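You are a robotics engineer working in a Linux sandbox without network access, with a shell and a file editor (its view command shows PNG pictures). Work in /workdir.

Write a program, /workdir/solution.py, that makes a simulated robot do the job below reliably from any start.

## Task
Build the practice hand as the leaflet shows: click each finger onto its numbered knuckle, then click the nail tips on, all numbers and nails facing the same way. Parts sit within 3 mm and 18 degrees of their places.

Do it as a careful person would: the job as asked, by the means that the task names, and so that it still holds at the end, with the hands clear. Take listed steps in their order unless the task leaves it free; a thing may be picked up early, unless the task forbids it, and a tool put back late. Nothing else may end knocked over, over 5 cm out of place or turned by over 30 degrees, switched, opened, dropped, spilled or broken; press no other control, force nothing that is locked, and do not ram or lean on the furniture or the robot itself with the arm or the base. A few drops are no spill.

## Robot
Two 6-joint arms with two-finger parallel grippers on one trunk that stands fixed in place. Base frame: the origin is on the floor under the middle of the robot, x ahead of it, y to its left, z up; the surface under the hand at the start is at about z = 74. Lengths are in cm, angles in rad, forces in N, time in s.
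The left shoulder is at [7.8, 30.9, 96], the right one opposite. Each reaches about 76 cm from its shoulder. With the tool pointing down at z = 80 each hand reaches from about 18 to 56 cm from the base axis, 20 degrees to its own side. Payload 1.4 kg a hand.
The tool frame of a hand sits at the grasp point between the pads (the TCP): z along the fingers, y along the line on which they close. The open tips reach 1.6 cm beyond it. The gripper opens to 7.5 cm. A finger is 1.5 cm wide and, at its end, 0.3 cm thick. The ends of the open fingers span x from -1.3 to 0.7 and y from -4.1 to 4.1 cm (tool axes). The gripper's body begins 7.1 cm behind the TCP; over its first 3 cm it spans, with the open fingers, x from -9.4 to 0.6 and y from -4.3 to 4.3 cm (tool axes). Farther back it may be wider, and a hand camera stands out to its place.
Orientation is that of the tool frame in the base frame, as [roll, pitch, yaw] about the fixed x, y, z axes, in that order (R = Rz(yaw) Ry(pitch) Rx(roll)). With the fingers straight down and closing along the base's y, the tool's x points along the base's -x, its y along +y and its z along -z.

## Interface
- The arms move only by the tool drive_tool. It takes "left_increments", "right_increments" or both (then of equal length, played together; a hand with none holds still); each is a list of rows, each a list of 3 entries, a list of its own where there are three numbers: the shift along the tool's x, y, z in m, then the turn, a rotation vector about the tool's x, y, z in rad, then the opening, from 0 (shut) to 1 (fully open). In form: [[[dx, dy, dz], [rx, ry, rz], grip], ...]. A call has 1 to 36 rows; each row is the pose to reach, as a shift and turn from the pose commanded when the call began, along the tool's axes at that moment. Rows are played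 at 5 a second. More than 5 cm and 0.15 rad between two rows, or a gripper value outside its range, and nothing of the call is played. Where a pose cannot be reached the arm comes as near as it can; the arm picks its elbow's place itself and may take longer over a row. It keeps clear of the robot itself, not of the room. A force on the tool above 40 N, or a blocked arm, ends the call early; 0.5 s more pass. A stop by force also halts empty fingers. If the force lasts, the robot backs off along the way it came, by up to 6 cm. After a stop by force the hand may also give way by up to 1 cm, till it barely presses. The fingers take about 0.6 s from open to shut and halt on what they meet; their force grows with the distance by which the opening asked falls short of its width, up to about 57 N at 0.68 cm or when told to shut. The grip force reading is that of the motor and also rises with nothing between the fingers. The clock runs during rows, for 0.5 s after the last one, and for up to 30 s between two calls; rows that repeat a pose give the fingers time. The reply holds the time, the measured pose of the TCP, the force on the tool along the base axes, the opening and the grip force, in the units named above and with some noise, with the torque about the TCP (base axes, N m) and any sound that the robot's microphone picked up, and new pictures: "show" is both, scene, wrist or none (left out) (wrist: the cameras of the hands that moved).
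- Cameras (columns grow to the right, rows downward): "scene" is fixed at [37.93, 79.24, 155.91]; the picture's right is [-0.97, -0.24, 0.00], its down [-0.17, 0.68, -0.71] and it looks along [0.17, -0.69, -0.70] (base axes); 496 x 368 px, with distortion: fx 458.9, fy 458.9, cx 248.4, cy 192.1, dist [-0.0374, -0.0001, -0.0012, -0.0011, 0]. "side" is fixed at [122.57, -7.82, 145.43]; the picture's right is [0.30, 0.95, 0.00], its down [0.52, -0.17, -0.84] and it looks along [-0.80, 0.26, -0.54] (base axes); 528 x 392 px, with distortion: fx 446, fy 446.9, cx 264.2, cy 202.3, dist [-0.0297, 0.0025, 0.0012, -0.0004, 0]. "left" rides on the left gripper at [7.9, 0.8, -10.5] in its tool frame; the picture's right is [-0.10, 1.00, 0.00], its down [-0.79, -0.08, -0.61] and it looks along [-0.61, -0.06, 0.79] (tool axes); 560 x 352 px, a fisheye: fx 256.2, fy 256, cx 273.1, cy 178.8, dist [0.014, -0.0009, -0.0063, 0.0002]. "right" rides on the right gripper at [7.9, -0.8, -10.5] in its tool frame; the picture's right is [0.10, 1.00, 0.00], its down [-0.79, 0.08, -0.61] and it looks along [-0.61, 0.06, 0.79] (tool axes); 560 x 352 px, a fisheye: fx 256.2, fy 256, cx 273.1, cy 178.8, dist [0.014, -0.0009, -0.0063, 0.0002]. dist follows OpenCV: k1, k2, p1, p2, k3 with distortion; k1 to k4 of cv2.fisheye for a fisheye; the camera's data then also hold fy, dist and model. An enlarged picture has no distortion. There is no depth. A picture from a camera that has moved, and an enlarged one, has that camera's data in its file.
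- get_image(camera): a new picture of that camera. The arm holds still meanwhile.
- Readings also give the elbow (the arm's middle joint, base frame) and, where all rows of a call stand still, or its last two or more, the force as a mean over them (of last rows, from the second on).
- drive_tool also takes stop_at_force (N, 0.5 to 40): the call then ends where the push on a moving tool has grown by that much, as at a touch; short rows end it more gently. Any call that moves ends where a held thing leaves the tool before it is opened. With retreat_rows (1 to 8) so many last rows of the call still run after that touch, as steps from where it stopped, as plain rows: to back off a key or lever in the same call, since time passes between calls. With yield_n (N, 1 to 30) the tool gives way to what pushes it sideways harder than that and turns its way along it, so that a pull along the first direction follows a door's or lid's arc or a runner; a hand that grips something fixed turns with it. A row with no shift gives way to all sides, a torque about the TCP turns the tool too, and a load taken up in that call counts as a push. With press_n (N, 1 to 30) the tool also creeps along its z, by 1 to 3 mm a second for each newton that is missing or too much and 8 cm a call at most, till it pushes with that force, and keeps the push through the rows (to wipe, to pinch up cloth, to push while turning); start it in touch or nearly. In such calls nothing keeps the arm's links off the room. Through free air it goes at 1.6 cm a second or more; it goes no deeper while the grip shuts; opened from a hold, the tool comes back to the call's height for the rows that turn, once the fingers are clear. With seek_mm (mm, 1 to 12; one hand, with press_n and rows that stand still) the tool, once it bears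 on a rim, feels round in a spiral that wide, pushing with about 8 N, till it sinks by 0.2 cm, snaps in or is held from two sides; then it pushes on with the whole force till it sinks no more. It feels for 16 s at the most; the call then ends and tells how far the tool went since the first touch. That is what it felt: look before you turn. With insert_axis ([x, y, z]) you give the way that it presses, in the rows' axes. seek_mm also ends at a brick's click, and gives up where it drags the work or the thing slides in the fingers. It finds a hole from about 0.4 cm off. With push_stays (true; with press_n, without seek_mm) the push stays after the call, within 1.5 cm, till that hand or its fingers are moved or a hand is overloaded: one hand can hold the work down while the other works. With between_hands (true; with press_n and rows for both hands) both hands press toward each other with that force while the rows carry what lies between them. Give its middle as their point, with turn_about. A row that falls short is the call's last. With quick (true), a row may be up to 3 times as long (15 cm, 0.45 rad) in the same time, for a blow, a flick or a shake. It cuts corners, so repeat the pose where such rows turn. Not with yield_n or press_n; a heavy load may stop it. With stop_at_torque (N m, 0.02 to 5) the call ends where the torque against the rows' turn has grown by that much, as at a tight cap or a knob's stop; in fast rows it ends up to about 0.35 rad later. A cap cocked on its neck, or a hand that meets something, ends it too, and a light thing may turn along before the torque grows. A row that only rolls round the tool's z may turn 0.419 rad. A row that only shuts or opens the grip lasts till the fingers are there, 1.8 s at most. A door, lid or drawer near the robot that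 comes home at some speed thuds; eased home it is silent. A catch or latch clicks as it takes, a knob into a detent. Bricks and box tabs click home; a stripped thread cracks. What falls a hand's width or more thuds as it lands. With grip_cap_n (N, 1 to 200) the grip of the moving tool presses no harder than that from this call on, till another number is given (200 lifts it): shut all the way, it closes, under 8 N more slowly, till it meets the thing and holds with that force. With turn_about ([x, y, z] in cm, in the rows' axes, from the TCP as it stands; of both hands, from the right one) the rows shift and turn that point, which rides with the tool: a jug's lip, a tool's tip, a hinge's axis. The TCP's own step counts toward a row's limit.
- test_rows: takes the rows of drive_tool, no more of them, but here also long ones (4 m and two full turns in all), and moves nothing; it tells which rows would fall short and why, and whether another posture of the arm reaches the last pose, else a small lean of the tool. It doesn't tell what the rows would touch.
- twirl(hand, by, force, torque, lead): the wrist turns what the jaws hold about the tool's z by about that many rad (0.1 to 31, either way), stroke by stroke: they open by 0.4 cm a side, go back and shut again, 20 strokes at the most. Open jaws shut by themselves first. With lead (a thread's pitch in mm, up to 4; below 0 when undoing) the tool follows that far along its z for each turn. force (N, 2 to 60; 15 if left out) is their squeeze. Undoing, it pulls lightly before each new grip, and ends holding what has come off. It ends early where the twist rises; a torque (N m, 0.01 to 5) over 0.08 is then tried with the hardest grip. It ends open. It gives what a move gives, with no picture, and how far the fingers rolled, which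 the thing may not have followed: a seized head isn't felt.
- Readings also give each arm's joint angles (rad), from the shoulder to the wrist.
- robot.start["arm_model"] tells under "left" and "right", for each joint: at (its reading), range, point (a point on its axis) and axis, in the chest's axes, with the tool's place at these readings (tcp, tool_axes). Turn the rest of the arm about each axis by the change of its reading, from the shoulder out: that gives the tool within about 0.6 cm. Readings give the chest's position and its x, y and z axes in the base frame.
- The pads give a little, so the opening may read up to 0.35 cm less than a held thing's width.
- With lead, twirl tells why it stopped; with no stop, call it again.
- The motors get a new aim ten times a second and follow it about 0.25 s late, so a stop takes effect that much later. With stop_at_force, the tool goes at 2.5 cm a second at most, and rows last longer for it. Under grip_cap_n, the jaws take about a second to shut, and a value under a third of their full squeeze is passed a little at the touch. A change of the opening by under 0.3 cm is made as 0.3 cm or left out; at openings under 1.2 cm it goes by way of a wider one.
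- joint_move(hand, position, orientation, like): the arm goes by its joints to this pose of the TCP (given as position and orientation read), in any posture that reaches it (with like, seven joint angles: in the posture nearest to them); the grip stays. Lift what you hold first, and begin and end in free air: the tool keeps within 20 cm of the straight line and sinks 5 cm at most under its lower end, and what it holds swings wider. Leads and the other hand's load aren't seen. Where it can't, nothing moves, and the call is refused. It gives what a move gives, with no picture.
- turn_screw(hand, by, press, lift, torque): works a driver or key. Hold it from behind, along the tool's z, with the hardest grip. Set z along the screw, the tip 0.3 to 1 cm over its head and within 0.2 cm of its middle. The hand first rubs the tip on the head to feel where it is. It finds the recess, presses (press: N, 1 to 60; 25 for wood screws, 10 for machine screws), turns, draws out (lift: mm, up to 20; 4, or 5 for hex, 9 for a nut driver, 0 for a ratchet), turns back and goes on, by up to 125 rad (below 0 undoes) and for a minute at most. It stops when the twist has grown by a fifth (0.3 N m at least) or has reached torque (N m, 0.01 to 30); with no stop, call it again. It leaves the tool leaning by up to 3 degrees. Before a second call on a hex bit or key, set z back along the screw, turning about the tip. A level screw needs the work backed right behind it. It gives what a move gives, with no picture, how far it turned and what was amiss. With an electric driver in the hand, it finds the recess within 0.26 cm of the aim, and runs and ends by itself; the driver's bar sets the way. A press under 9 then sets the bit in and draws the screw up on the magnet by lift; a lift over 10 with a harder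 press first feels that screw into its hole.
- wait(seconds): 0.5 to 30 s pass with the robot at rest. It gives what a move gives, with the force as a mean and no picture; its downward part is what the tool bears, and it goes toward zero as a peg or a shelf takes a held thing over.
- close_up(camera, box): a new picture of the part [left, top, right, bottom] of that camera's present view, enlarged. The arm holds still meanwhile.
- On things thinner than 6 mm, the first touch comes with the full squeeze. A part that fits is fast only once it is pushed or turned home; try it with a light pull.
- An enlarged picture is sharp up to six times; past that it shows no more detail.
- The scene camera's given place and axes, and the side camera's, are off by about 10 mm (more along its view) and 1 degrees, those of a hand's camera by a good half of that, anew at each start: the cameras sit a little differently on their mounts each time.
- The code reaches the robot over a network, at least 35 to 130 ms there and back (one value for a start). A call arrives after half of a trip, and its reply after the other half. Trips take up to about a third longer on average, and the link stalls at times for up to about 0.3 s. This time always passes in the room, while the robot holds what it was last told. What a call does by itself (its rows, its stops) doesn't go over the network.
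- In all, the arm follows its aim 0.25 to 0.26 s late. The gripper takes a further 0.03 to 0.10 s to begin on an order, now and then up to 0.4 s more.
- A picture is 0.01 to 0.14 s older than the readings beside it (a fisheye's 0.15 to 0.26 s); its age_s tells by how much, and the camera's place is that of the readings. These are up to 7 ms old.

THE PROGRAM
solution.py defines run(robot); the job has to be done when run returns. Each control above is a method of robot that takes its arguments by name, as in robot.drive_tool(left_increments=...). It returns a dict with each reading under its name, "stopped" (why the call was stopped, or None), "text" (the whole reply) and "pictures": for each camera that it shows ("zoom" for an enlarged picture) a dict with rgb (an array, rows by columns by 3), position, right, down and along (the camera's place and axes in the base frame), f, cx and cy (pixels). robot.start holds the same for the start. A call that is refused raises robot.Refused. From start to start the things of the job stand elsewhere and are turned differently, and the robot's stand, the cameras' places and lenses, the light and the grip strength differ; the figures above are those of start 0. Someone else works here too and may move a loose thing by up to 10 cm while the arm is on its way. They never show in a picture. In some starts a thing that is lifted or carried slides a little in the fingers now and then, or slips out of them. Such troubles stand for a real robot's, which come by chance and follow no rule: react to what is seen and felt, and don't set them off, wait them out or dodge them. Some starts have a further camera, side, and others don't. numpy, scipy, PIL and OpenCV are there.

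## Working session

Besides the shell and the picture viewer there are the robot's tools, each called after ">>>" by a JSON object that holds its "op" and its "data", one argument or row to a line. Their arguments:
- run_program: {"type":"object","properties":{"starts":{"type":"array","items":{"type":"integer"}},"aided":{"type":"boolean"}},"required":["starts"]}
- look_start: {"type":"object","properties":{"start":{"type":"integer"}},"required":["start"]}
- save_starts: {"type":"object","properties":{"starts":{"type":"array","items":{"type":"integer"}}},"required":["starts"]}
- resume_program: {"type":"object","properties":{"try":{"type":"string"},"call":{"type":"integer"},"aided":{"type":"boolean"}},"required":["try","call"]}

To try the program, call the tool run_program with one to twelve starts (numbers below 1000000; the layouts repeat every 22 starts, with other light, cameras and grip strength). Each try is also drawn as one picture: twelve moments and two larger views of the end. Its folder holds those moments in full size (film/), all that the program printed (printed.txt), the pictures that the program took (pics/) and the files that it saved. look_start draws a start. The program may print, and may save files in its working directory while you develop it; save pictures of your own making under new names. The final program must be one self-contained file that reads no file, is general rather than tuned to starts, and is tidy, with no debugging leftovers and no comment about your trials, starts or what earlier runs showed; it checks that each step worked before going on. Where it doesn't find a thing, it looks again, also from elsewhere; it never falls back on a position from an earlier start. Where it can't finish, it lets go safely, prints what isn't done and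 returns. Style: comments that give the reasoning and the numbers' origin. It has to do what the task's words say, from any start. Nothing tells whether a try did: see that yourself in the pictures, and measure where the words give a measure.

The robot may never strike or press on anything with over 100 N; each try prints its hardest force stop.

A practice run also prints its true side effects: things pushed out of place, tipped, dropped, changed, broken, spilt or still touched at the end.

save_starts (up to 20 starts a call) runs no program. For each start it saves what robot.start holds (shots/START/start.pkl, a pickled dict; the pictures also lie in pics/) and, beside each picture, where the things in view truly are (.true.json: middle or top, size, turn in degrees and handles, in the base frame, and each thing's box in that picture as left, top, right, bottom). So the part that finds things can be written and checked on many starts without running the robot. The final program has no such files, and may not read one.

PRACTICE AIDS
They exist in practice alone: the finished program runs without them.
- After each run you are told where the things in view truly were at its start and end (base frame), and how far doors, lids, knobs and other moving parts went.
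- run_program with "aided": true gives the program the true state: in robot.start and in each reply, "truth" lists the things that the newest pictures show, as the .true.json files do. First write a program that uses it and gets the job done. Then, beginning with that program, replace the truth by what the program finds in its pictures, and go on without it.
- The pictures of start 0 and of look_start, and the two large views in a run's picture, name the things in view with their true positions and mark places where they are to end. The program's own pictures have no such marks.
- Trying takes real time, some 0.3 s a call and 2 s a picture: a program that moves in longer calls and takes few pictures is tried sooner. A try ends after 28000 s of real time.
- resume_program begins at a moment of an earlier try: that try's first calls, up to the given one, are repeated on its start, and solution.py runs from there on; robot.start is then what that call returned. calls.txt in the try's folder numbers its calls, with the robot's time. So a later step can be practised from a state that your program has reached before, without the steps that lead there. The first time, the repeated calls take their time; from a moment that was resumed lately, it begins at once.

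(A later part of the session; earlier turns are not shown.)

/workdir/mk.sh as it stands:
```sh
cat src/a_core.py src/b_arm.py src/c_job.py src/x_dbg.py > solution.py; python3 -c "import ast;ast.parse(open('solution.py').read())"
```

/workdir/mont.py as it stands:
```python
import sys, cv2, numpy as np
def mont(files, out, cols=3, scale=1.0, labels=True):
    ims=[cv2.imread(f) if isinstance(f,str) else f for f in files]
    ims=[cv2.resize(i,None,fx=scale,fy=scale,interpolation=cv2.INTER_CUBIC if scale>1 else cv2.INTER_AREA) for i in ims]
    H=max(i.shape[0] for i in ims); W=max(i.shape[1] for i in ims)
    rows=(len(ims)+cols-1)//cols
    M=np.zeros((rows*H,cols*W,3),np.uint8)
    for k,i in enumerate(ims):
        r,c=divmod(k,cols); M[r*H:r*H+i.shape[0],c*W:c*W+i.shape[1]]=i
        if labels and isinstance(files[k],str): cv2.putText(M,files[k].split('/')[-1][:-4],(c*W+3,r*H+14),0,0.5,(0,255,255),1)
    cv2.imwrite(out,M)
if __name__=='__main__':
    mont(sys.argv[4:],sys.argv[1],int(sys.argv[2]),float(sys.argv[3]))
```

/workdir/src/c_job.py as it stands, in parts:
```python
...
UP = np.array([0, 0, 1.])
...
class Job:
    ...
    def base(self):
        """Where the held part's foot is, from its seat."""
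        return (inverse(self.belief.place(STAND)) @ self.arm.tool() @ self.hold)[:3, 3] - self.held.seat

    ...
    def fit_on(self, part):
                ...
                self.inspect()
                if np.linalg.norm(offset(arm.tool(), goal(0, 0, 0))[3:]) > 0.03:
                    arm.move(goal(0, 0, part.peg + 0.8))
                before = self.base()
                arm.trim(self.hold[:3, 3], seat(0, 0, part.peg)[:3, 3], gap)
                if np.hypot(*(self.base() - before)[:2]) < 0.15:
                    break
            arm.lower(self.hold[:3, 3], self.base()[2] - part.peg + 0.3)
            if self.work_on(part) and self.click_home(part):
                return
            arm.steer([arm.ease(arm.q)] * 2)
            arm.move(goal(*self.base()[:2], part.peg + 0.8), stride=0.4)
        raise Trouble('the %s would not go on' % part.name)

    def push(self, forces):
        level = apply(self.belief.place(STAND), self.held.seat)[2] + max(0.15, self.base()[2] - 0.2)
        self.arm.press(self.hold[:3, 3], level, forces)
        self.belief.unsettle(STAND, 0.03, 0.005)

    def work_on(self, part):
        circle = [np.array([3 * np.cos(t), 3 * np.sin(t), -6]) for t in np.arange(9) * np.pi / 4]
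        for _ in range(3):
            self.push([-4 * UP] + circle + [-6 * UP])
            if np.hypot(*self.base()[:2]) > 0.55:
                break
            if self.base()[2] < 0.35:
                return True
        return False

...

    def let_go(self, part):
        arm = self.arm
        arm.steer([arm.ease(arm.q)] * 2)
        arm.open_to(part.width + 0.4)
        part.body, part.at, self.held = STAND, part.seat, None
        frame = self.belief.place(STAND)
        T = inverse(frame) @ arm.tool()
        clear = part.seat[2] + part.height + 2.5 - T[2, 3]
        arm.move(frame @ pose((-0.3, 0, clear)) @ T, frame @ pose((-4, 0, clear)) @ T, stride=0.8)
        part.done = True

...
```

View /workdir/runs/020_start3/film.png

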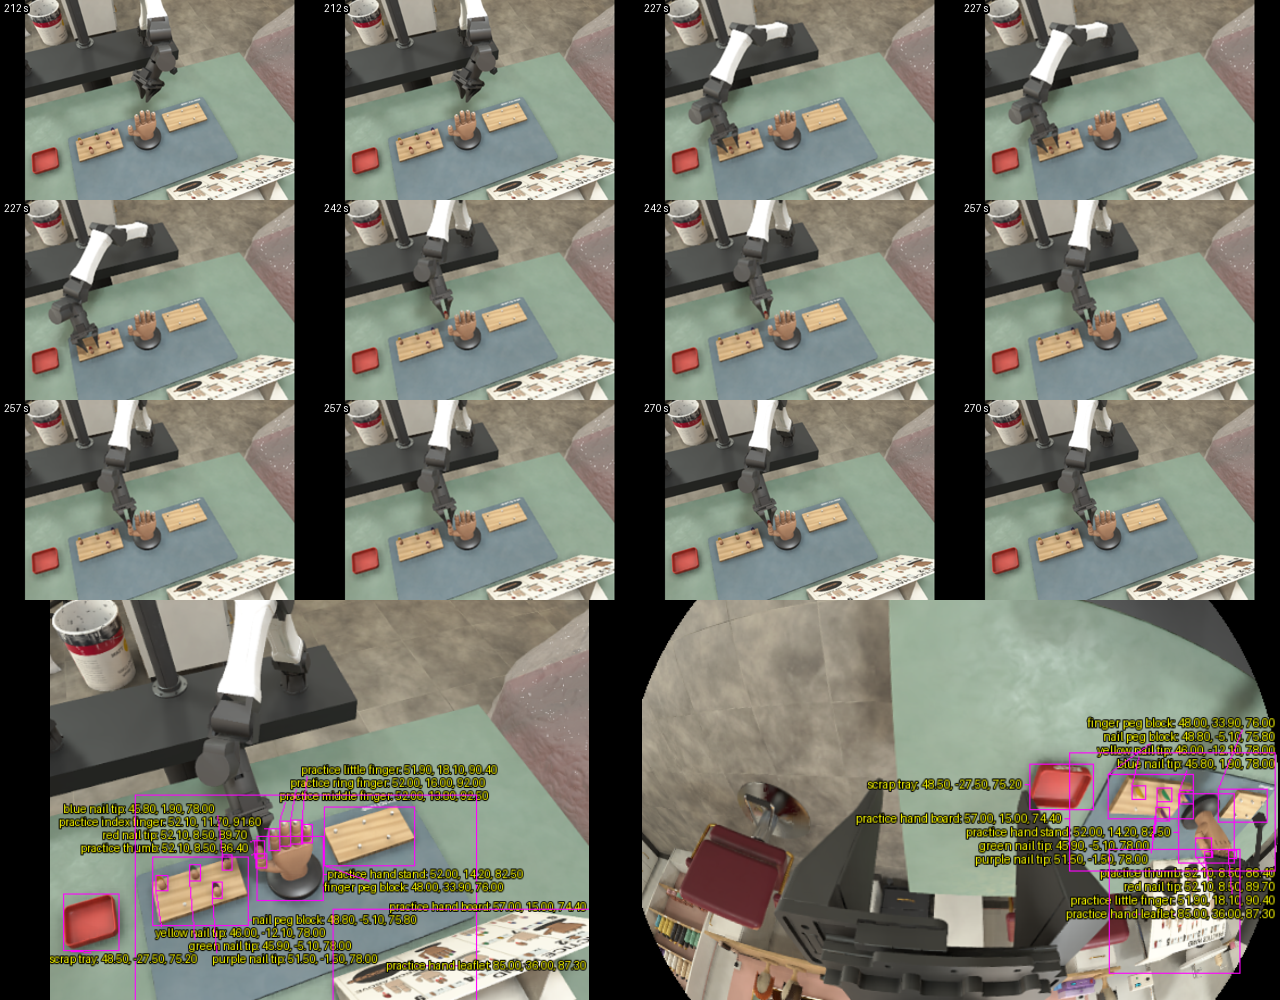

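```bash
cd /workdir; tail -50 runs/020_start3/log.txt; cat runs/020_start3/printed.txt | tail; ls runs/020_start3
```

```text
 219.0    4   0 #2   move left 1 to [ 36.  15. 103.] miss [-0.03  0.04 -0.15] [-0.2  0.4  0. ]
 219.0    6   1 LOCATED 0 [52.   15.52  0.08] 74.68261076495335
 219.0    6   1 PICK red nail tip
 221.4    7   1 #4   move left 1 to [ 36.  15. 103.] miss [ 0.06 -0.07  0.12] [ 0.2 -0.4 -0.3]
 221.4    9   2 LOCATED 2 [50.06 -4.59  0.08] 74.66465666348846
 227.4   12   2 #6   move left 5 to [52.24 -7.97 82.76] miss [ 0.13 -0.04  0.36] [ 0.2 -0.2 -0.1]
 227.4   13   3 #7  look 2 {'reach': 40} q 0.78 corr [ 1.69  1.16 -0.53] 
 229.9   15   3 #8   move left 2 to [51.02 -8.48 78.14] miss [-0.05  0.   -0.04] [-0.   0.2 -0. ]
 229.9   15   3 #9  look 2 {} q 0.71 corr [ 0.    0.12 -0.02] 
 233.5   18   3    trim True 3 [-0.04  0.12 -0.06] -> [0.01 0.05 0.02] [[-5.0, 5.0], [-18.0, 21.0], [-18.0, 12.0]]
 235.5   21   3 #14  look 2 {} q 0.70 corr [0.03 0.01 0.01] 
 237.8   25   3 #15   move left 1 to [50.88 -8.78 79.86] miss [-0.09  0.08 -0.4 ] [-0.1  0.2  0.2]
 237.8   25   3 picked True left 1.51 [ 0.87 -0.02  1.93]
 241.8   30   3 #16   move left 5 to [48.49  8.17 91.26] miss [-0.32 -0.14 -0.08] [0.1 0.4 0.2]
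 241.8   31   3 #17  look 0 {'reach': 40} q 0.70 corr [ 0.08 -0.09  0.08] 
 241.8   32   3 #18  look 0 {'reach': 16, 'half': 85} q 0.70 corr [-0.04 -0.02 -0.01] 
 241.8   32   3      hold 0.72 0.73 [0.02 0.05 0.02] [-0.  -0.1] loose [0.04 0.06 0.03] [ 0.2 -0.7] BASE [-3.26 -0.2   1.8 ] [-0.3  0.3 -0.3]
 244.9   38   3 #19   move left 2 to [51.43  8.19 91.07] miss [ 0.06 -0.11 -0.02] [-0.  -0.1 -0.2]
 244.9   39   4 #20  look 0 {'reach': 16, 'half': 85} q 0.69 corr [-0.16 -0.04 -0.02] 
 244.9   40   4      hold 0.72 0.72 [0.01 0.04 0.02] [-0.2 -0.1] loose [0.01 0.04 0.03] [-0.2 -0.5] BASE [-0.12 -0.17  1.56] [-0.2  0.1 -0.3]
 246.4   42   4    trim True 1 [-0.12 -0.17  0.76] -> [ 0.02 -0.04  0.32] [[-5.0, 5.0], [-18.0, 19.0], [-17.0, 12.0]]
 246.4   43   4 #22  look 0 {'reach': 16, 'half': 85} q 0.65 corr [ 0.06 -0.11  0.11] 
 246.4   43   4      hold 0.72 0.73 [0.02 0.04 0.02] [-0.3 -0.1] loose [0.04 0.04 0.02] [-0.3 -0.7] BASE [ 0.09 -0.16  1.22] [-0.2  0.4 -0.3]
 247.9   47   4    trim True 1 [ 0.1  -0.15  0.42] -> [ 0.02 -0.07  0.38] [[-6.0, 5.0], [-19.0, 19.0], [-17.0, 11.0]]
 249.5   50   4 #24    lower 0.68 base [-0.05 -0.02  0.73] [-3.5, 1.6, 2.3]
 249.5   51   4 #25  look 0 {'reach': 16, 'half': 85} q 0.68 corr [-0.01  0.01  0.02] 
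 249.5   51   4      hold 0.72 0.72 [0.03 0.05 0.02] [-0.1  0. ] loose [0.05 0.05 0.02] [-0.1  0. ] BASE [-0.05 -0.    0.75] [ 0.4  1.  -0.2]
 253.2   62   4 #26    press 6.0 base [-0.07 -0.04  0.66] [-0.9, -0.1, 1.0]
 253.2   62   5 #27  look 0 {'reach': 16, 'half': 85} q 0.68 corr [-0.    0.04 -0.02] 
 253.2   63   5      hold 0.71 0.72 [0.03 0.04 0.02] [-0.2  0. ] loose [0.06 0.04 0.02] [-0.2 -0. ] BASE [-0.07 -0.01  0.64] [ 0.3  1.1 -0.5]
 256.8   72   5 #28    press 9.0 base [-0.09 -0.04  0.55] [-3.3, 1.8, 0.7]
 256.8   73   5 #29  look 0 {'reach': 16, 'half': 85} q 0.67 corr [0.02 0.04 0.03] 
 256.8   73   5      hold 0.73 0.73 [0.03 0.04 0.02] [-0.2  0. ] loose [0.05 0.04 0.02] [-0.2 -0.1] BASE [-0.08 -0.01  0.58] [ 0.1  1.1 -0.6]
 261.1   84   5 #30    press 12.0 base [-0.06 -0.03  0.52] [-2.2, 2.0, -0.3]
 261.1   85   5 #31  look 0 {'reach': 16, 'half': 85} q 0.68 corr [-0.02  0.03 -0.03] 
 261.1   85   5      hold 0.72 0.73 [0.03 0.04 0.02] [-0.2  0. ] loose [0.05 0.04 0.02] [-0.2 -0. ] BASE [-0.08 -0.    0.49] [-0.   1.2 -0.7]
 265.4   95   5 #32    press 15.0 base [-0.1   0.03  0.41] [-1.3, 0.3, 0.3]
 265.4   96   5 #33  look 0 {'reach': 16, 'half': 85} q 0.66 corr [ 0.02 -0.03  0.02] 
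 265.4   96   6      hold 0.72 0.72 [0.03 0.04 0.02] [-0.2  0. ] loose [0.05 0.04 0.02] [-0.2 -0.2] BASE [-0.08 -0.01  0.43] [-0.2  1.  -0.5]
 269.9  108   6 #34 heard: snap
 269.9  108   6 #34    press 18.0 base [-0.04 -0.01  0.07] [-3.1, 1.8, -0.5]
 269.9  109   6 #35  look 0 {'reach': 16, 'half': 85} q 0.65 corr [-0.04  0.   -0.01] 
 269.9  109   6      hold 0.63 0.66 [-0.03  0.05  0.01] [-0.   0.4] loose [-0.11  0.05 -0.01] [-0.1  3.2] BASE [-0.15  0.01  0.04] [-0.1  1.4 -0.3]
low [-0.05 -0.02  0.73]
seen [-0.05 -0.    0.75]
6 [-0.07 -0.04  0.66] seen [-0.07 -0.01  0.64] 
9 [-0.09 -0.04  0.55] seen [-0.08 -0.01  0.58] 
12 [-0.06 -0.03  0.52] seen [-0.08 -0.    0.49] 
15 [-0.1   0.03  0.41] seen [-0.08 -0.01  0.43] 
18 [-0.04 -0.01  0.07] seen [-0.15  0.01  0.04] heard: snap
calls.txt
film
film.png
log.txt
pics
printed.txt
solution.py
v007_look.jpg
v009_look.jpg
v014_look.jpg
v017_look.jpg
v018_hold.jpg
v020_hold.jpg
v022_hold.jpg
v025_hold.jpg
v027_hold.jpg
v029_hold.jpg
v031_hold.jpg
v033_hold.jpg
v035_hold.jpg
```

```bash
cd /workdir; python3 - <<'E'
s=open('src/c_job.py').read()
a=s.index("    def work_on(self, part):"); b=s.index("    def let_go(self, part):")
s=s[:a]+'''    def astray(self):
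        return np.hypot(*self.base()[:2]) > 0.55

    def work_on(self, part):
        circle = [np.array([3 * np.cos(t), 3 * np.sin(t), 0]) for t in np.arange(9) * np.pi / 4]
        for force in (6, 9, 13):
            self.push([-0.6 * force * UP] + [side - force * UP for side in circle] + [-force * UP, -6 * UP])
            if self.astray() or self.base()[2] < 0.35:
                break
        return not self.astray() and self.base()[2] < part.peg - 0.1

    def click_home(self):
        for peak in (15, 21, 27, 31, 35):
            if 'snap' in self.arm.sounds or self.astray():
                break
            ramp = np.r_[np.linspace(6, peak, 2 + peak // 5)[1:], peak, np.linspace(peak, 4, 2 + peak // 8)[1:]]
            self.push([-f * UP for f in ramp])
        return 'snap' in self.arm.sounds

'''+s[b:]
s=s.replace("self.click_home(part)","self.click_home()")
open('src/c_job.py','w').write(s)
E
sh mk.sh
```

```text
(no output)
```

>>> {"op": "run_program", "data": {
  "starts": [1,9]
}}

```text
start 1: the program ran to its end; ended at 465 s after 275 calls; force stops 0; side effects: none; picture: runs/021_start1/film.png
truly, at the start (base frame, cm): practice hand stand middle [52.7, 16.6, 82.5], turned -90.0 degrees; practice thumb middle [46.5, 36.4, 78.4], turned -90.0 degrees; red nail tip middle [51.8, -6.1, 78.0], turned -90.0 degrees; practice index finger middle [46.5, 29.4, 79.1], turned -90.0 degrees; blue nail tip middle [46.3, 4.4, 78.0], turned -90.0 degrees; practice middle finger middle [52.1, 39.9, 79.6], turned -90.0 degrees; yellow nail tip middle [46.2, -9.6, 78.0], turned -90.0 degrees; practice ring finger middle [46.6, 43.4, 79.3], turned -90.0 degrees; green nail tip middle [46.2, -2.6, 78.0], turned -90.0 degrees; practice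 little finger middle [52.1, 32.9, 78.6], turned -90.0 degrees; purple nail tip middle [51.9, 0.9, 78.0], turned -90.0 degrees; nail peg block middle [49.1, -2.6, 75.8], turned -90.0 degrees; finger peg block middle [49.3, 36.4, 76.0], turned -90.0 degrees; scrap tray middle [48.5, -22.5, 75.2], turned -90.0 degrees
truly, at the end (base frame, cm): practice hand stand middle [52.7, 16.7, 82.5], turned -91.0 degrees; practice thumb middle [52.6, 11.0, 86.4], turned -90.0 degrees; red nail tip middle [52.6, 11.0, 89.7], turned -90.0 degrees; practice index finger middle [52.7, 14.1, 91.6], turned -91.0 degrees; blue nail tip middle [52.6, 14.2, 95.6], turned -91.0 degrees; practice middle finger middle [52.7, 16.3, 92.5], turned -93.0 degrees; yellow nail tip middle [52.7, 16.3, 97.0], turned -90.0 degrees; practice ring finger middle [52.7, 18.4, 92.0], turned -93.0 degrees; green nail tip middle [52.7, 18.4, 96.2], turned -91.0 degrees; practice little finger middle [52.7, 20.5, 90.4], turned -86.0 degrees; purple nail tip middle [52.7, 20.6, 93.9], turned -89.0 degrees; finger peg block middle [49.2, 36.4, 76.0], turned -91.0 degrees; scrap tray middle [48.5, -22.5, 75.2], turned -90.0 degrees

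start 9: the program ran to its end; ended at 495 s after 271 calls; force stops 0; side effects: none; picture: runs/021_start9/film.png
truly, at the start (base frame, cm): practice hand stand middle [52.0, 8.8, 82.5], turned -88.0 degrees; practice thumb middle [45.0, 28.3, 78.4], turned -88.0 degrees; red nail tip middle [52.0, -14.0, 78.0], turned -88.0 degrees; practice index finger middle [45.3, 21.3, 79.1], turned -88.0 degrees; blue nail tip middle [46.1, -3.7, 78.0], turned -88.0 degrees; practice middle finger middle [50.5, 32.0, 79.6], turned -88.0 degrees; yellow nail tip middle [46.5, -17.7, 78.0], turned -88.0 degrees; practice ring finger middle [44.8, 35.3, 79.3], turned -88.0 degrees; green nail tip middle [46.3, -10.7, 78.0], turned -88.0 degrees; practice little finger middle [50.8, 25.0, 78.6], turned -88.0 degrees; purple nail tip middle [51.8, -7.0, 78.0], turned -88.0 degrees; nail peg block middle [49.1, -10.6, 75.8], turned -88.0 degrees; finger peg block middle [47.8, 28.4, 76.0], turned -88.0 degrees; scrap tray middle [48.5, -32.5, 75.2], turned -90.0 degrees
truly, at the end (base frame, cm): practice hand stand middle [52.0, 8.8, 82.5], turned -88.0 degrees; practice thumb middle [52.2, 3.1, 86.4], turned -88.0 degrees; red nail tip middle [52.1, 3.1, 89.7], turned -87.0 degrees; practice index finger middle [52.1, 6.3, 91.6], turned -88.0 degrees; blue nail tip middle [52.0, 6.3, 95.6], turned -88.0 degrees; practice middle finger middle [52.0, 8.4, 92.5], turned -88.0 degrees; yellow nail tip middle [52.0, 8.4, 97.0], turned -88.0 degrees; practice ring finger middle [51.9, 10.6, 92.0], turned -89.0 degrees; green nail tip middle [51.9, 10.6, 96.2], turned -86.0 degrees; practice little finger middle [51.9, 12.7, 90.4], turned -84.0 degrees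; purple nail tip middle [51.8, 12.7, 93.9], turned -87.0 degrees; finger peg block middle [47.6, 28.4, 76.0], turned -89.0 degrees; scrap tray middle [48.5, -32.5, 75.2], turned -90.0 degrees
```

View /workdir/runs/021_start1/film.png

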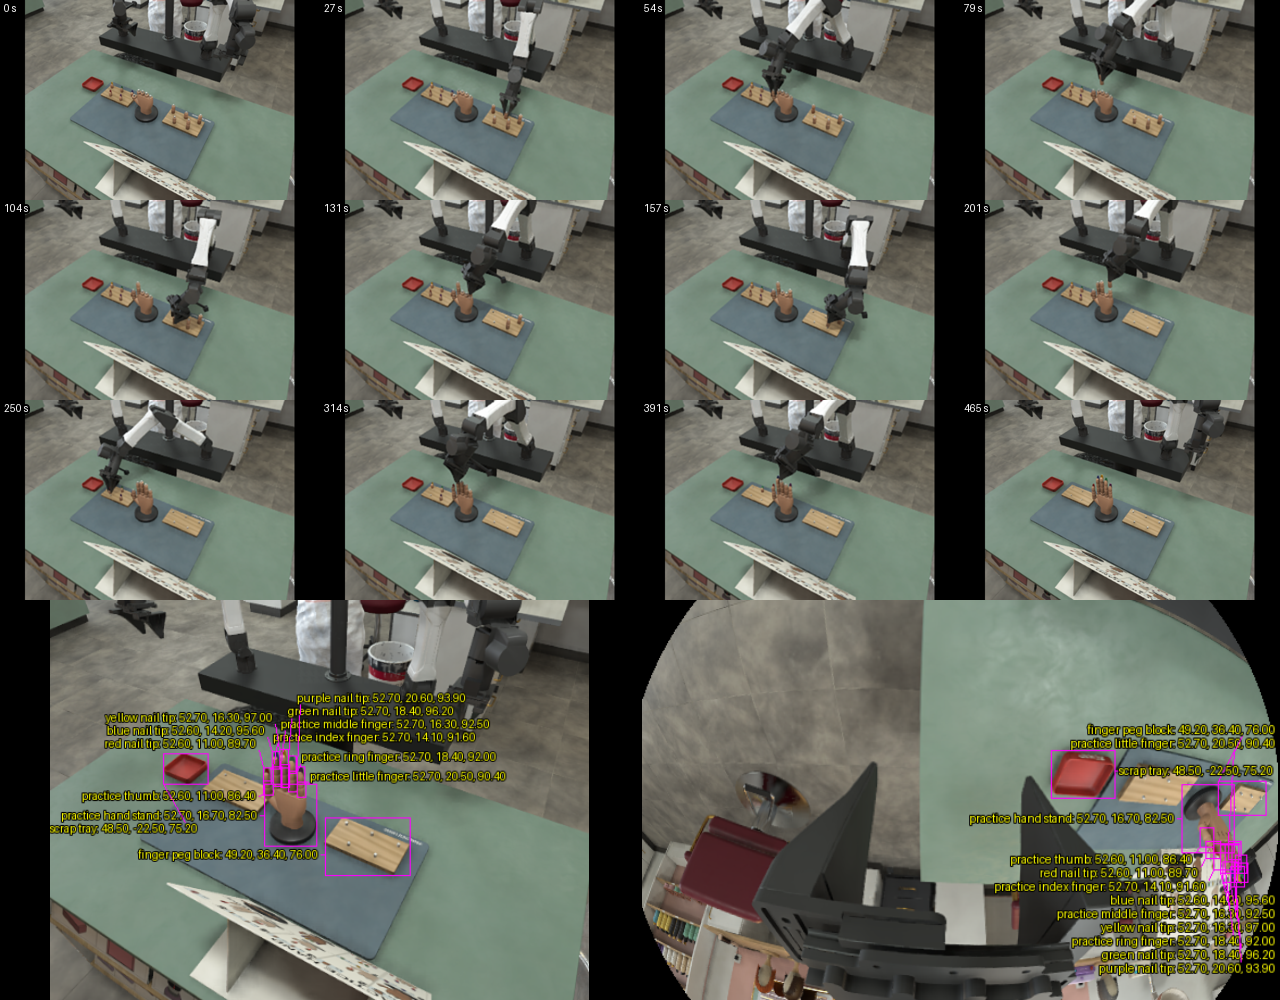

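```bash
cd /workdir; for s in 1 9; do echo == $s; grep "PICK\|picked\|ON \|heard\|STOP\|FAIL\|press\|lower" runs/021_start$s/log.txt | cut -c1-90; done
```

```text
== 1
  12.8    9   2 PICK thumb
  29.6   29   3 picked True left 1.87 [ 1.58 -0.04  2.49]
  41.4   48   4 #26    lower 0.72 base [-0.08  0.    0.98] [-5.0, 3.0, -0.2]
  44.4   57   4 #27    press 6.0 base [-0.02 -0.15  0.13] [2.4, -1.1, 1.1]
  46.8   64   4 #28    press 15.0 base [-0.02 -0.15  0.11] [2.2, -1.6, 2.7]
  49.8   73   4 #29    press 21.0 base [-0.   -0.14  0.09] [-2.6, 2.8, 3.8]
  53.5   83   4 #30 heard: snap
  53.5   83   4 #30    press 27.0 base [-0.05 -0.11 -0.02] [-1.5, 1.7, 2.7]
  53.5   83   4 ON thumb 13
  59.6   89   4 PICK index finger
  75.1  106   4 picked True left 1.66 [2.09 0.07 3.15]
  86.2  125   5 #53    lower 0.76 base [-0.01  0.05  0.77] [-2.8, 0.8, -0.6]
  89.1  134   5 #54    press 6.0 base [0.04 0.07 0.08] [2.2, -1.3, 5.5]
  91.5  142   5 #55 heard: snap
  91.5  142   5 #55    press 15.0 base [ 0.05  0.1  -0.06] [-0.4, 0.3, 4.6]
  91.5  142   5 ON index finger 11
  97.8  149   6 PICK little finger
 110.0  162   6 picked True left 1.58 [1.67 0.11 2.69]
 130.9  195   7 #84    lower 0.84 base [ 0.   -0.03  0.95] [-2.5, 1.2, -0.3]
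 133.9  204   7 #85    press 6.0 base [0.07 0.08 0.17] [0.1, -0.7, 1.9]
 135.8  209   7 #86    press 15.0 base [ 0.05 -0.06  0.11] [1.6, 0.9, 4.1]
 138.2  216   7 #87 heard: snap
 138.2  216   7 #87    press 21.0 base [ 0.07 -0.   -0.02] [-5.8, 0.4, 1.1]
 138.2  216   7 ON little finger 21
 144.5  223   7 PICK middle finger
 156.9  238   8 picked True left 1.66 [ 2.67 -0.09  4.04]
 167.9  256   9 #106    lower 0.62 base [0.01 0.02 0.96] [-2.8, 0.3, -1.1]
 170.9  265   9 #107    press 6.0 base [0.09 0.08 0.07] [0.1, -0.5, 3.9]
 172.9  271   9 #108    press 15.0 base [0.06 0.03 0.07] [0.6, 0.1, 3.9]
 175.2  278   9 #109    press 21.0 base [0.07 0.03 0.06] [-0.9, 0.6, 3.5]
 178.0  286   9 #110 heard: snap
 178.0  286   9 #110    press 27.0 base [-0.04  0.05 -0.05] [-6.5, -1.0, 0.4]
 178.0  286   9 ON middle finger 12
 184.2  293   9 PICK ring finger
 196.9  306   9 picked True left 1.61 [ 3.06 -0.03  4.36]
 216.4  333  11 #137    lower 0.78 base [-0.04  0.01  0.94] [-1.0, -0.6, 0.1]
 219.4  342  11 #138    press 6.0 base [0.   0.27 0.04] [0.0, -1.0, 0.9]
 221.4  348  11 #139    press 15.0 base [-0.01  0.18  0.02] [-3.4, 0.3, 2.5]
 223.8  354  11 #140 heard: snap
 223.8  354  11 #140    press 21.0 base [-0.02  0.17 -0.05] [2.9, 0.0, 3.7]
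 223.8  354  11 ON ring finger 19
 229.8  362  11 PICK red nail tip
 249.7  383  13 picked True left 1.54 [ 0.84 -0.06  1.96]
 261.2  412  14 #163    lower 0.69 base [-0.07 -0.05  0.79] [-1.3, 1.1, 1.2]
 264.2  421  14 #164    press 6.0 base [-0.11 -0.23  0.57] [2.3, -1.7, 5.5]
 267.1  429  14 #165    press 9.0 base [-0.08 -0.23  0.47] [0.6, 0.0, 5.4]
 270.3  438  14 #166    press 13.0 base [-0.1  -0.23  0.33] [-0.3, -0.3, 5.9]
 272.6  446  14 #167 heard: snap
 272.6  446  14 #167    press 15.0 base [-0.1  -0.21 -0.02] [-1.6, 1.5, 3.7]
 272.6  446  14 ON red nail tip 13
 278.9  453  14 PICK blue nail tip
 293.5  471  14 picked True left 1.61 [0.91 0.03 1.97]
 300.0  487  15 #184  look 0 {'reach': 16, 'half': 85} q 0.49 corr [0. 0. 0.] FAIL
 303.7  497  15 #188  look 0 {'reach': 16, 'half': 85} q 0.49 corr [0. 0. 0.] FAIL
 305.5  502  15 #189    lower 0.73 base [ 0.04 -0.13  0.6 ] [-3.2, 1.0, 0.6]
 308.5  509  15 #190    press 6.0 base [ 0.08 -0.04  0.46] [-1.7, 0.1, 3.1]
 311.4  517  15 #191    press 9.0 base [ 0.12 -0.09  0.39] [4.4, 0.2, 7.5]
 314.4  525  15 #192    press 13.0 base [ 0.08 -0.11  0.28] [-2.8, 0.9, 3.8]
 316.4  530  15 #193    press 15.0 base [ 0.11 -0.11  0.31] [3.4, 0.3, 4.4]
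 318.8  537  15 #194    press 21.0 base [ 0.08 -0.12  0.21] [-6.7, 0.9, 2.0]
 321.6  544  15 #195 heard: snap
 321.6  544  15 #195    press 27.0 base [ 0.09 -0.1  -0.1 ] [1.6, -0.4, 4.0]
 321.6  544  15 ON blue nail tip 16
 327.8  551  15 PICK purple nail tip
 338.8  564  16 picked True left 1.58 [ 0.84 -0.06  2.02]
 354.8  599  18 #218    lower 1.01 base [ 0.06 -0.16  0.8 ] [-2.1, 0.3, 2.1]
 357.8  605  18 #219    press 6.0 base [ 0.09 -0.1   0.56] [-0.8, -0.3, 3.2]
 360.8  613  18 #220    press 9.0 base [ 0.12 -0.06  0.46] [3.3, -0.4, 7.8]
 364.0  620  18 #221 heard: snap
 364.0  620  18 #221    press 13.0 base [ 0.12 -0.06 -0.01] [-3.9, -0.9, 3.9]
 364.0  620  18 ON purple nail tip 16
 370.3  627  18 PICK yellow nail tip
 383.4  641  18 picked True left 1.58 [ 0.85 -0.05  2.04]
 391.4  656  19 #237  look 0 {'reach': 16, 'half': 85} q 0.53 corr [0. 0. 0.] FAIL
 394.3  663  19 #239    lower 0.75 base [ 0.05 -0.07  0.72] [0.0, -0.5, 1.9]
 397.2  669  19 #240    press 6.0 base [ 0.08 -0.06  0.5 ] [1.5, 0.4, 5.5]
 400.2  677  19 #241    press 9.0 base [ 0.07 -0.04  0.42] [-5.8, 0.5, 2.2]
 403.4  683  19 #242    press 13.0 base [ 0.1  -0.08  0.35] [-2.2, 0.6, 5.0]
 405.3  686  19 #243    press 15.0 base [ 0.08 -0.08  0.36] [-1.6, -0.4, 2.9]
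 408.3  692  19 #244 heard: snap
 408.3  692  19 #244    press 21.0 base [ 0.09 -0.06 -0.06] [-2.2, -0.4, 3.6]
 408.3  692  19 ON yellow nail tip 12
 414.4  697  19 PICK green nail tip
 427.9  711  20 picked True left 1.61 [1.01 0.04 1.99]
 435.2  727  21 #262  look 0 {'reach': 16, 'half': 85} q 0.51 corr [0. 0. 0.] FAIL
 439.4  737  21 #265    lower 0.78 base [-0.04  0.08  0.79] [-3.1, 0.3, 1.0]
 442.3  744  21 #266    press 6.0 base [-0.02  0.16  0.56] [0.5, 0.0, 4.8]
 445.3  751  21 #267    press 9.0 base [-0.    0.17  0.46] [1.0, -0.2, 5.3]
 448.4  758  21 #268    press 13.0 base [0.01 0.17 0.37] [-1.9, 0.3, 4.1]
 450.4  762  21 #269    press 15.0 base [0.01 0.11 0.38] [-3.3, 0.0, 5.0]
 452.7  768  21 #270 heard: snap
 452.7  768  21 #270    press 21.0 base [ 0.    0.14 -0.01] [-2.6, -0.5, 2.5]
 452.7  768  21 ON green nail tip 13
== 9
  12.8   10   2 PICK thumb
  30.8   32   3 picked True left 1.92 [ 1.75 -0.03  2.54]
  45.1   54   4 #30    lower 0.98 base [ 0.   -0.06  0.99] [-1.5, 1.5, 0.7]
  48.2   60   4 #31    press 6.0 base [-0.05 -0.13  0.13] [-1.0, 2.2, 2.8]
  50.2   63   4 #32    press 15.0 base [-0.   -0.08  0.14] [2.0, -1.6, 4.1]
  53.2   69   4 #33 heard: snap
  53.2   69   4 #33    press 21.0 base [-0.02 -0.09 -0.02] [-6.2, 5.7, 1.6]
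  53.2   69   4 ON thumb 14
  59.4   77   4 PICK index finger
  73.0   93   5 picked True left 1.67 [2.08 0.05 3.11]
  89.2  122   6 #58    lower 0.71 base [0.01 0.02 0.99] [-3.2, 1.3, 0.9]
  92.3  132   6 #59    press 6.0 base [-0.01  0.01  0.17] [0.9, -1.5, 5.2]
  94.7  138   6 #60    press 15.0 base [ 0.01 -0.01  0.13] [-2.6, 1.8, 2.9]
  97.7  147   6 #61 heard: snap
  97.7  147   6 #61    press 21.0 base [ 0.01 -0.01  0.01] [-0.2, -0.6, 5.7]
  97.7  147   6 ON index finger 16
 104.1  154   6 PICK little finger
 119.2  177   6 picked True left 1.58 [1.58 0.1  2.8 ]
 130.7  197   7 #83    lower 0.62 base [-0.06 -0.12  1.06] [-0.7, 1.4, -0.2]
 133.9  206   7 #84    press 6.0 base [0.04 0.09 0.14] [0.0, 0.7, 1.8]
 136.2  213   7 #85    press 15.0 base [0.06 0.07 0.13] [0.2, -0.1, 4.4]
 139.2  221   7 #86    press 21.0 base [0.06 0.05 0.13] [-0.4, 0.3, 2.6]
 142.8  232   7 #87 heard: snap
 142.8  232   7 #87    press 27.0 base [ 0.06  0.07 -0.  ] [-2.7, 0.2, 2.1]
 142.8  232   7 ON little finger 13
 149.2  239   7 PICK middle finger
 160.7  251   8 picked True left 1.67 [2.54 0.03 4.11]
 174.6  272   9 #107    lower 1.06 base [-0.02 -0.05  0.88] [-0.5, 0.7, -0.2]
 177.6  280   9 #108    press 6.0 base [0.06 0.   0.16] [1.5, -0.7, 4.2]
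 179.6  285   9 #109    press 15.0 base [ 0.02 -0.04  0.1 ] [-5.0, 1.7, 3.0]
 182.6  293   9 #110 heard: snap
 182.6  293   9 #110    press 21.0 base [ 0.    0.05 -0.02] [-2.9, 0.2, 5.5]
 182.6  293   9 ON middle finger 13
 189.2  301   9 PICK ring finger
 202.4  314   9 picked True left 1.67 [ 2.94 -0.02  4.24]
 213.0  330  10 #128    lower 0.79 base [-0.01 -0.    0.98] [-0.4, 1.3, 0.0]
 216.0  337  10 #129    press 6.0 base [0.1  0.2  0.11] [1.0, -0.1, 4.3]
 218.1  343  10 #130    press 15.0 base [0.07 0.18 0.11] [1.8, -0.3, 4.5]
 220.4  349  10 #131 heard: snap
 220.4  349  10 #131    press 21.0 base [0.02 0.24 0.02] [-2.8, -0.3, 0.7]
 220.4  349  10 ON ring finger 10
 226.6  356  10 PICK red nail tip
 252.5  385  12 picked True right 1.52 [0.87 0.09 1.87]
 263.0  412  13 #154    lower 0.59 base [-0.   -0.07  0.88] [-1.5, -0.6, 2.2]
 266.0  421  13 #155    press 6.0 base [-0.01 -0.05  0.78] [0.2, 1.1, 4.6]
 269.0  430  13 #156    press 9.0 base [-0.   -0.06  0.73] [-1.7, -1.9, 6.6]
 272.2  440  13 #157    press 13.0 base [ 0.02 -0.08  0.58] [-3.9, -2.5, 6.0]
 274.6  448  13 #158    press 15.0 base [ 0.04 -0.12  0.58] [-2.0, -1.8, 3.2]
 277.8  457  13 #159    press 21.0 base [ 0.11 -0.16  0.49] [0.0, 1.0, 6.0]
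 281.6  467  13 #160 heard: snap
 281.6  467  13 #160    press 27.0 base [ 0.12 -0.19  0.11] [-1.4, -1.4, 3.4]
 281.6  467  13 ON red nail tip 13
 287.8  474  13 PICK blue nail tip
 310.9  500  13 picked True left 1.64 [1.03 0.02 1.98]
 321.1  525  14 #180    lower 0.85 base [0.07 0.05 0.72] [-2.5, 0.9, -0.1]
 324.1  533  14 #181    press 6.0 base [ 0.12 -0.11  0.51] [-2.2, 0.5, 5.3]
 327.1  542  14 #182    press 9.0 base [ 0.14 -0.15  0.43] [6.5, -2.2, 9.5]
 330.4  551  14 #183    press 13.0 base [ 0.13 -0.19  0.37] [2.9, -1.2, 7.5]
 332.4  556  14 #184    press 15.0 base [ 0.1 -0.2  0.3] [-1.1, 0.0, 5.3]
 334.8  561  14 #185 heard: snap
 334.8  561  14 #185    press 21.0 base [ 0.06 -0.17 -0.14] [-6.3, 2.6, 0.5]
 334.8  561  14 ON blue nail tip 12
 341.2  567  14 PICK purple nail tip
 353.5  581  15 picked True left 1.58 [ 0.77 -0.01  1.95]
 365.7  607  16 #204    lower 0.67 base [ 0.06 -0.04  0.77] [-1.3, 1.0, 0.7]
 368.7  614  16 #205    press 6.0 base [ 0.14 -0.03  0.56] [-0.2, -0.5, 6.2]
 371.7  621  16 #206    press 9.0 base [ 0.13 -0.01  0.52] [-5.0, 0.4, 2.6]
 374.9  629  16 #207    press 13.0 base [ 0.13 -0.02  0.43] [-3.6, 0.7, 5.2]
 377.3  635  16 #208    press 15.0 base [ 0.12 -0.04  0.42] [-3.9, 1.3, 3.3]
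 380.3  643  16 #209    press 21.0 base [ 0.12 -0.01  0.33] [-2.3, 0.1, 2.6]
 384.1  652  16 #210 heard: snap
 384.1  652  16 #210    press 27.0 base [ 0.13 -0.   -0.03] [-0.9, 0.4, 2.5]
 384.1  652  16 ON purple nail tip 14
 390.6  658  16 PICK yellow nail tip
 402.7  671  17 picked True left 1.61 [ 0.96 -0.    1.93]
 421.8  711  18 #234    lower 0.87 base [ 0.04 -0.05  0.71] [-1.8, -0.1, 1.8]
 424.9  719  18 #235    press 6.0 base [ 0.07 -0.06  0.57] [-0.9, 0.6, 4.4]
 427.9  727  18 #236    press 9.0 base [ 0.11 -0.05  0.53] [0.8, -0.1, 6.8]
 431.1  735  18 #237    press 13.0 base [ 0.11 -0.07  0.39] [3.0, -1.3, 7.7]
 433.5  741  18 #238    press 15.0 base [ 0.06 -0.11  0.4 ] [2.7, -1.2, 5.5]
 436.5  750  18 #239 heard: snap
 436.5  750  18 #239    press 21.0 base [ 0.04 -0.08  0.02] [-0.4, 0.8, 3.1]
 436.5  750  18 ON yellow nail tip 19
 442.7  756  18 PICK green nail tip
 460.1  773  18 picked True left 1.61 [ 0.83 -0.03  1.99]
 473.4  801  19 #263    lower 0.79 base [-0.03 -0.06  0.72] [-2.6, 1.0, -0.3]
 476.4  806  20 #264    press 6.0 base [0.01 0.06 0.57] [2.8, -0.6, 6.7]
 479.4  812  20 #265    press 9.0 base [0.05 0.11 0.43] [-2.2, -0.1, 3.4]
 482.6  818  20 #266 heard: snap
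 482.6  818  20 #266    press 13.0 base [ 0.02  0.16 -0.02] [-5.8, 0.6, 1.3]
 482.6  818  20 ON green nail tip 12
```

```bash
cd /workdir; ls runs/021_start1 | grep -i "18[3-8]\|23[5-8]\|26[1-3]"; python3 mont.py pics/a.png 3 1 runs/021_start1/v184_look.jpg runs/021_start1/v188_look.jpg runs/021_start1/v237_look.jpg runs/021_start1/v262_look.jpg runs/021_start1/v183_look.jpg runs/021_start1/v186_hold.jpg; for s in 1 9; do grep "half" runs/021_start$s/log.txt | grep -o "q 0\.[0-9]*" | cut -c3- | tr '\n' ' '; echo; done
```

```text
v184_look.jpg
v188_look.jpg
v235_hold.jpg
v237_look.jpg
v262_look.jpg
0.76 0.72 0.70 0.73 0.69 0.69 0.67 0.65 0.66 0.65 0.63 0.59 0.59 0.63 0.59 0.59 0.60 0.65 0.68 0.64 0.59 0.49 0.49 0.65 0.65 0.65 0.65 0.60 0.53 0.56 0.51 
0.79 0.73 0.72 0.75 0.71 0.71 0.70 0.70 0.68 0.65 0.59 0.61 0.67 0.62 0.61 0.60 0.62 0.55 0.65 0.68 0.69 0.62 0.62 0.68 0.64 [ WARN:0@0.014] global loadsave.cpp:275 findDecoder imread_('runs/021_start1/v183_look.jpg'): can't open/read file: check file path/integrity
[ WARN:0@0.014] global loadsave.cpp:275 findDecoder imread_('runs/021_start1/v186_hold.jpg'): can't open/read file: check file path/integrity
Traceback (most recent call last):
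  File "/workdir/mont.py", line 13, in <module>
    mont(sys.argv[4:],sys.argv[1],int(sys.argv[2]),float(sys.argv[3]))
    ~~~~^^^^^^^^^^^^^^^^^^^^^^^^^^^^^^^^^^^^^^^^^^^^^^^^^^^^^^^^^^^^^^
  File "/workdir/mont.py", line 4, in mont
    ims=[cv2.resize(i,None,fx=scale,fy=scale,interpolation=cv2.INTER_CUBIC if scale>1 else cv2.INTER_AREA) for i in ims]
         ~~~~~~~~~~^^^^^^^^^^^^^^^^^^^^^^^^^^^^^^^^^^^^^^^^^^^^^^^^^^^^^^^^^^^^^^^^^^^^^^^^^^^^^^^^^^^^^^^
cv2.error: OpenCV(4.12.0) /io/opencv/modules/imgproc/src/resize.cpp:4208: error: (-215:Assertion failed) !ssize.empty() in function 'resize'
```

View /workdir/pics/a.png

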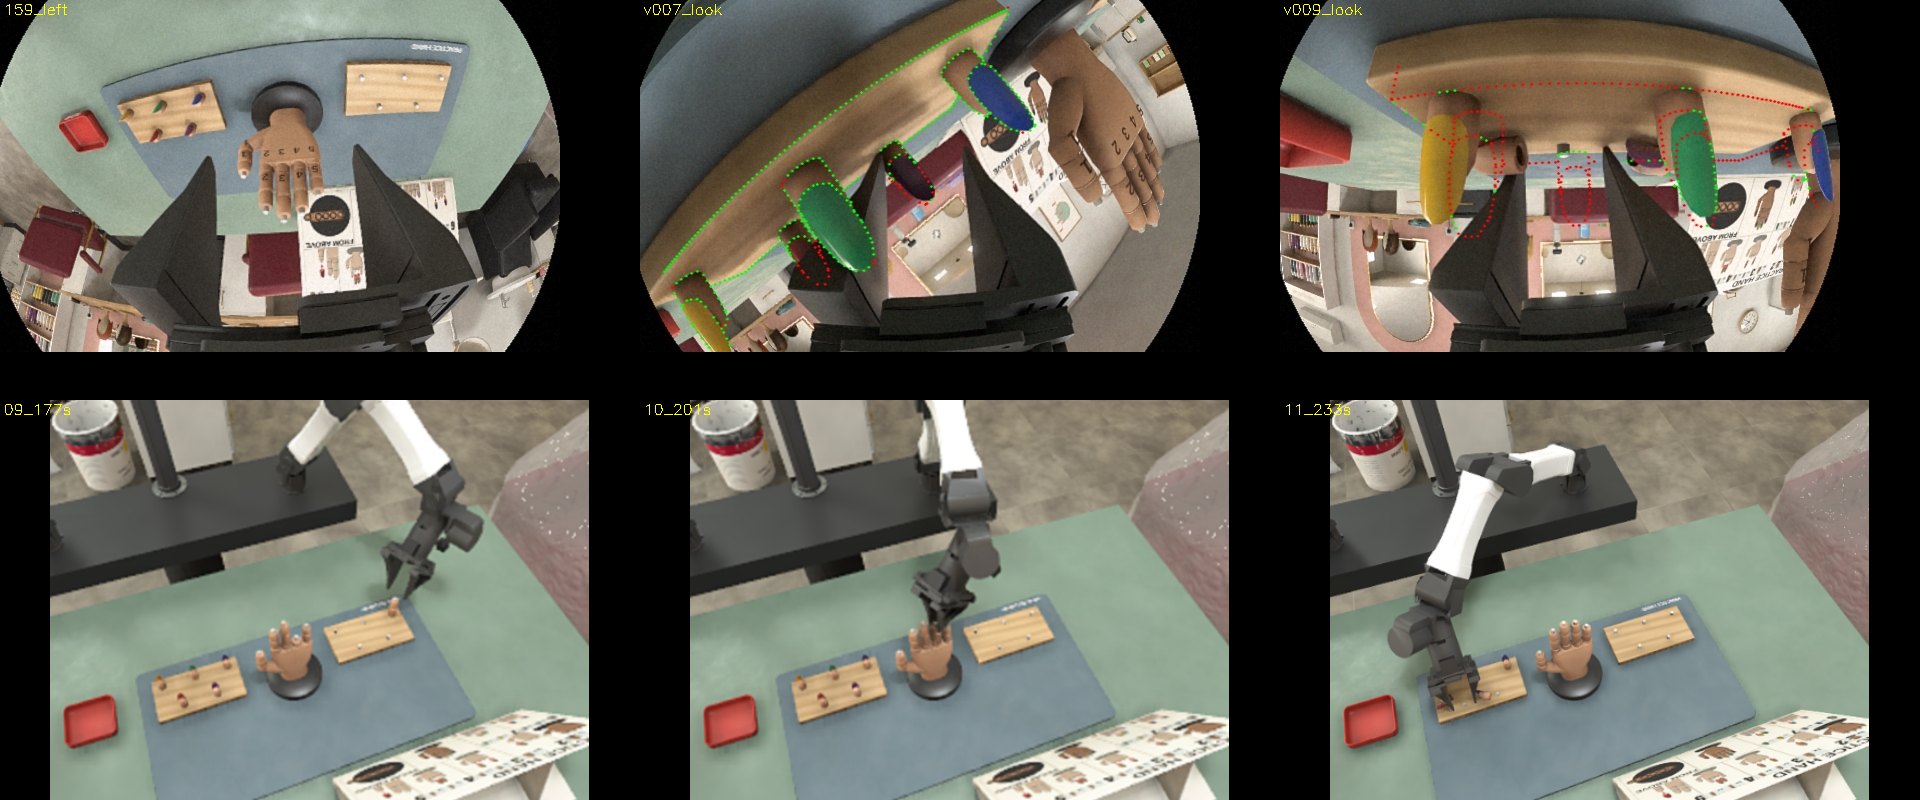

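```bash
cd /workdir; python3 mont.py pics/a.png 2 1 runs/021_start1/v184_look.jpg runs/021_start1/v188_look.jpg runs/021_start1/v237_look.jpg runs/021_start1/v262_look.jpg; sed -n '/PICK blue/,/ON blue/p' runs/021_start1/log.txt | cut -c1-200 | head -32
```

```text
 278.9  453  14 PICK blue nail tip
 284.1  457  14 #171   move left 5 to [44.67  4.01 82.87] miss [-0.15 -0.21  0.15] [-0.   0.1  0.4]
 284.1  458  14 #172  look 2 {'reach': 40} q 0.77 corr [0.1  0.26 0.01] 
 286.4  459  14 #173   move left 2 to [44.63  3.96 78.27] miss [-0.18  0.05  0.19] [0.1 0.1 0.2]
 286.4  460  14 #174  look 2 {} q 0.79 corr [0.04 0.05 0.07] 
 288.9  462  14    trim True 2 [-0.14  0.1   0.26] -> [-0.03  0.06  0.03] [[-2.0, 4.0], [-22.0, 21.0], [-14.0, 8.0]]
 291.0  467  14 #178  look 2 {} q 0.81 corr [-0.04  0.01 -0.01] 
 293.5  471  14 #179   move left 1 to [44.56  4.03 80.32] miss [ 0.16 -0.1   0.15] [-0.2 -0.2  0.1]
 293.5  471  14 picked True left 1.61 [0.91 0.03 1.97]
 297.3  477  14 #180   move left 5 to [48.18 13.78 97.62] miss [ 0.17 -0.11 -0.16] [0.  0.3 0.2]
 297.3  479  15 #181  look 0 {'reach': 40} q 0.69 corr [ 0.03 -0.1   0.02] 
 297.3  480  15 #182  look 0 {'reach': 16, 'half': 85} q 0.59 corr [ 0.03 -0.07 -0.08] 
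 297.3  480  15      hold 0.65 0.67 [ 0.   -0.05  0.  ] [-0.1  1.4] loose [ 0.01 -0.1  -0.02] [0.1 1.8] BASE [-2.77 -0.33  1.59] [-0.   1.4  0.2]
 300.0  486  15 #183   move left 2 to [51.1  13.83 97.41] miss [-0.16 -0.06  0.05] [ 0.   0.2 -0.1]
 300.0  487  15 #184  look 0 {'reach': 16, 'half': 85} q 0.49 corr [0. 0. 0.] FAIL
 303.7  496  15    trim True 3 [-0.17 -0.06  0.85] -> [ 0.01 -0.02  0.43] [[-2.0, 4.0], [-18.0, 17.0], [-11.0, 4.0]]
 303.7  497  15 #188  look 0 {'reach': 16, 'half': 85} q 0.49 corr [0. 0. 0.] FAIL
 303.7  497  15    trim True 0 [ 0.01 -0.02  0.43] -> [ 0.01 -0.02  0.43] [[-2.0, 4.0], [-18.0, 17.0], [-11.0, 4.0]]
 305.5  502  15 #189    lower 0.73 base [ 0.04 -0.13  0.6 ] [-3.2, 1.0, 0.6]
 308.5  509  15 #190    press 6.0 base [ 0.08 -0.04  0.46] [-1.7, 0.1, 3.1]
 311.4  517  15 #191    press 9.0 base [ 0.12 -0.09  0.39] [4.4, 0.2, 7.5]
 314.4  525  15 #192    press 13.0 base [ 0.08 -0.11  0.28] [-2.8, 0.9, 3.8]
 316.4  530  15 #193    press 15.0 base [ 0.11 -0.11  0.31] [3.4, 0.3, 4.4]
 318.8  537  15 #194    press 21.0 base [ 0.08 -0.12  0.21] [-6.7, 0.9, 2.0]
 321.6  544  15 #195 heard: snap
 321.6  544  15 #195    press 27.0 base [ 0.09 -0.1  -0.1 ] [1.6, -0.4, 4.0]
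 321.6  544  15 ON blue nail tip 16
```

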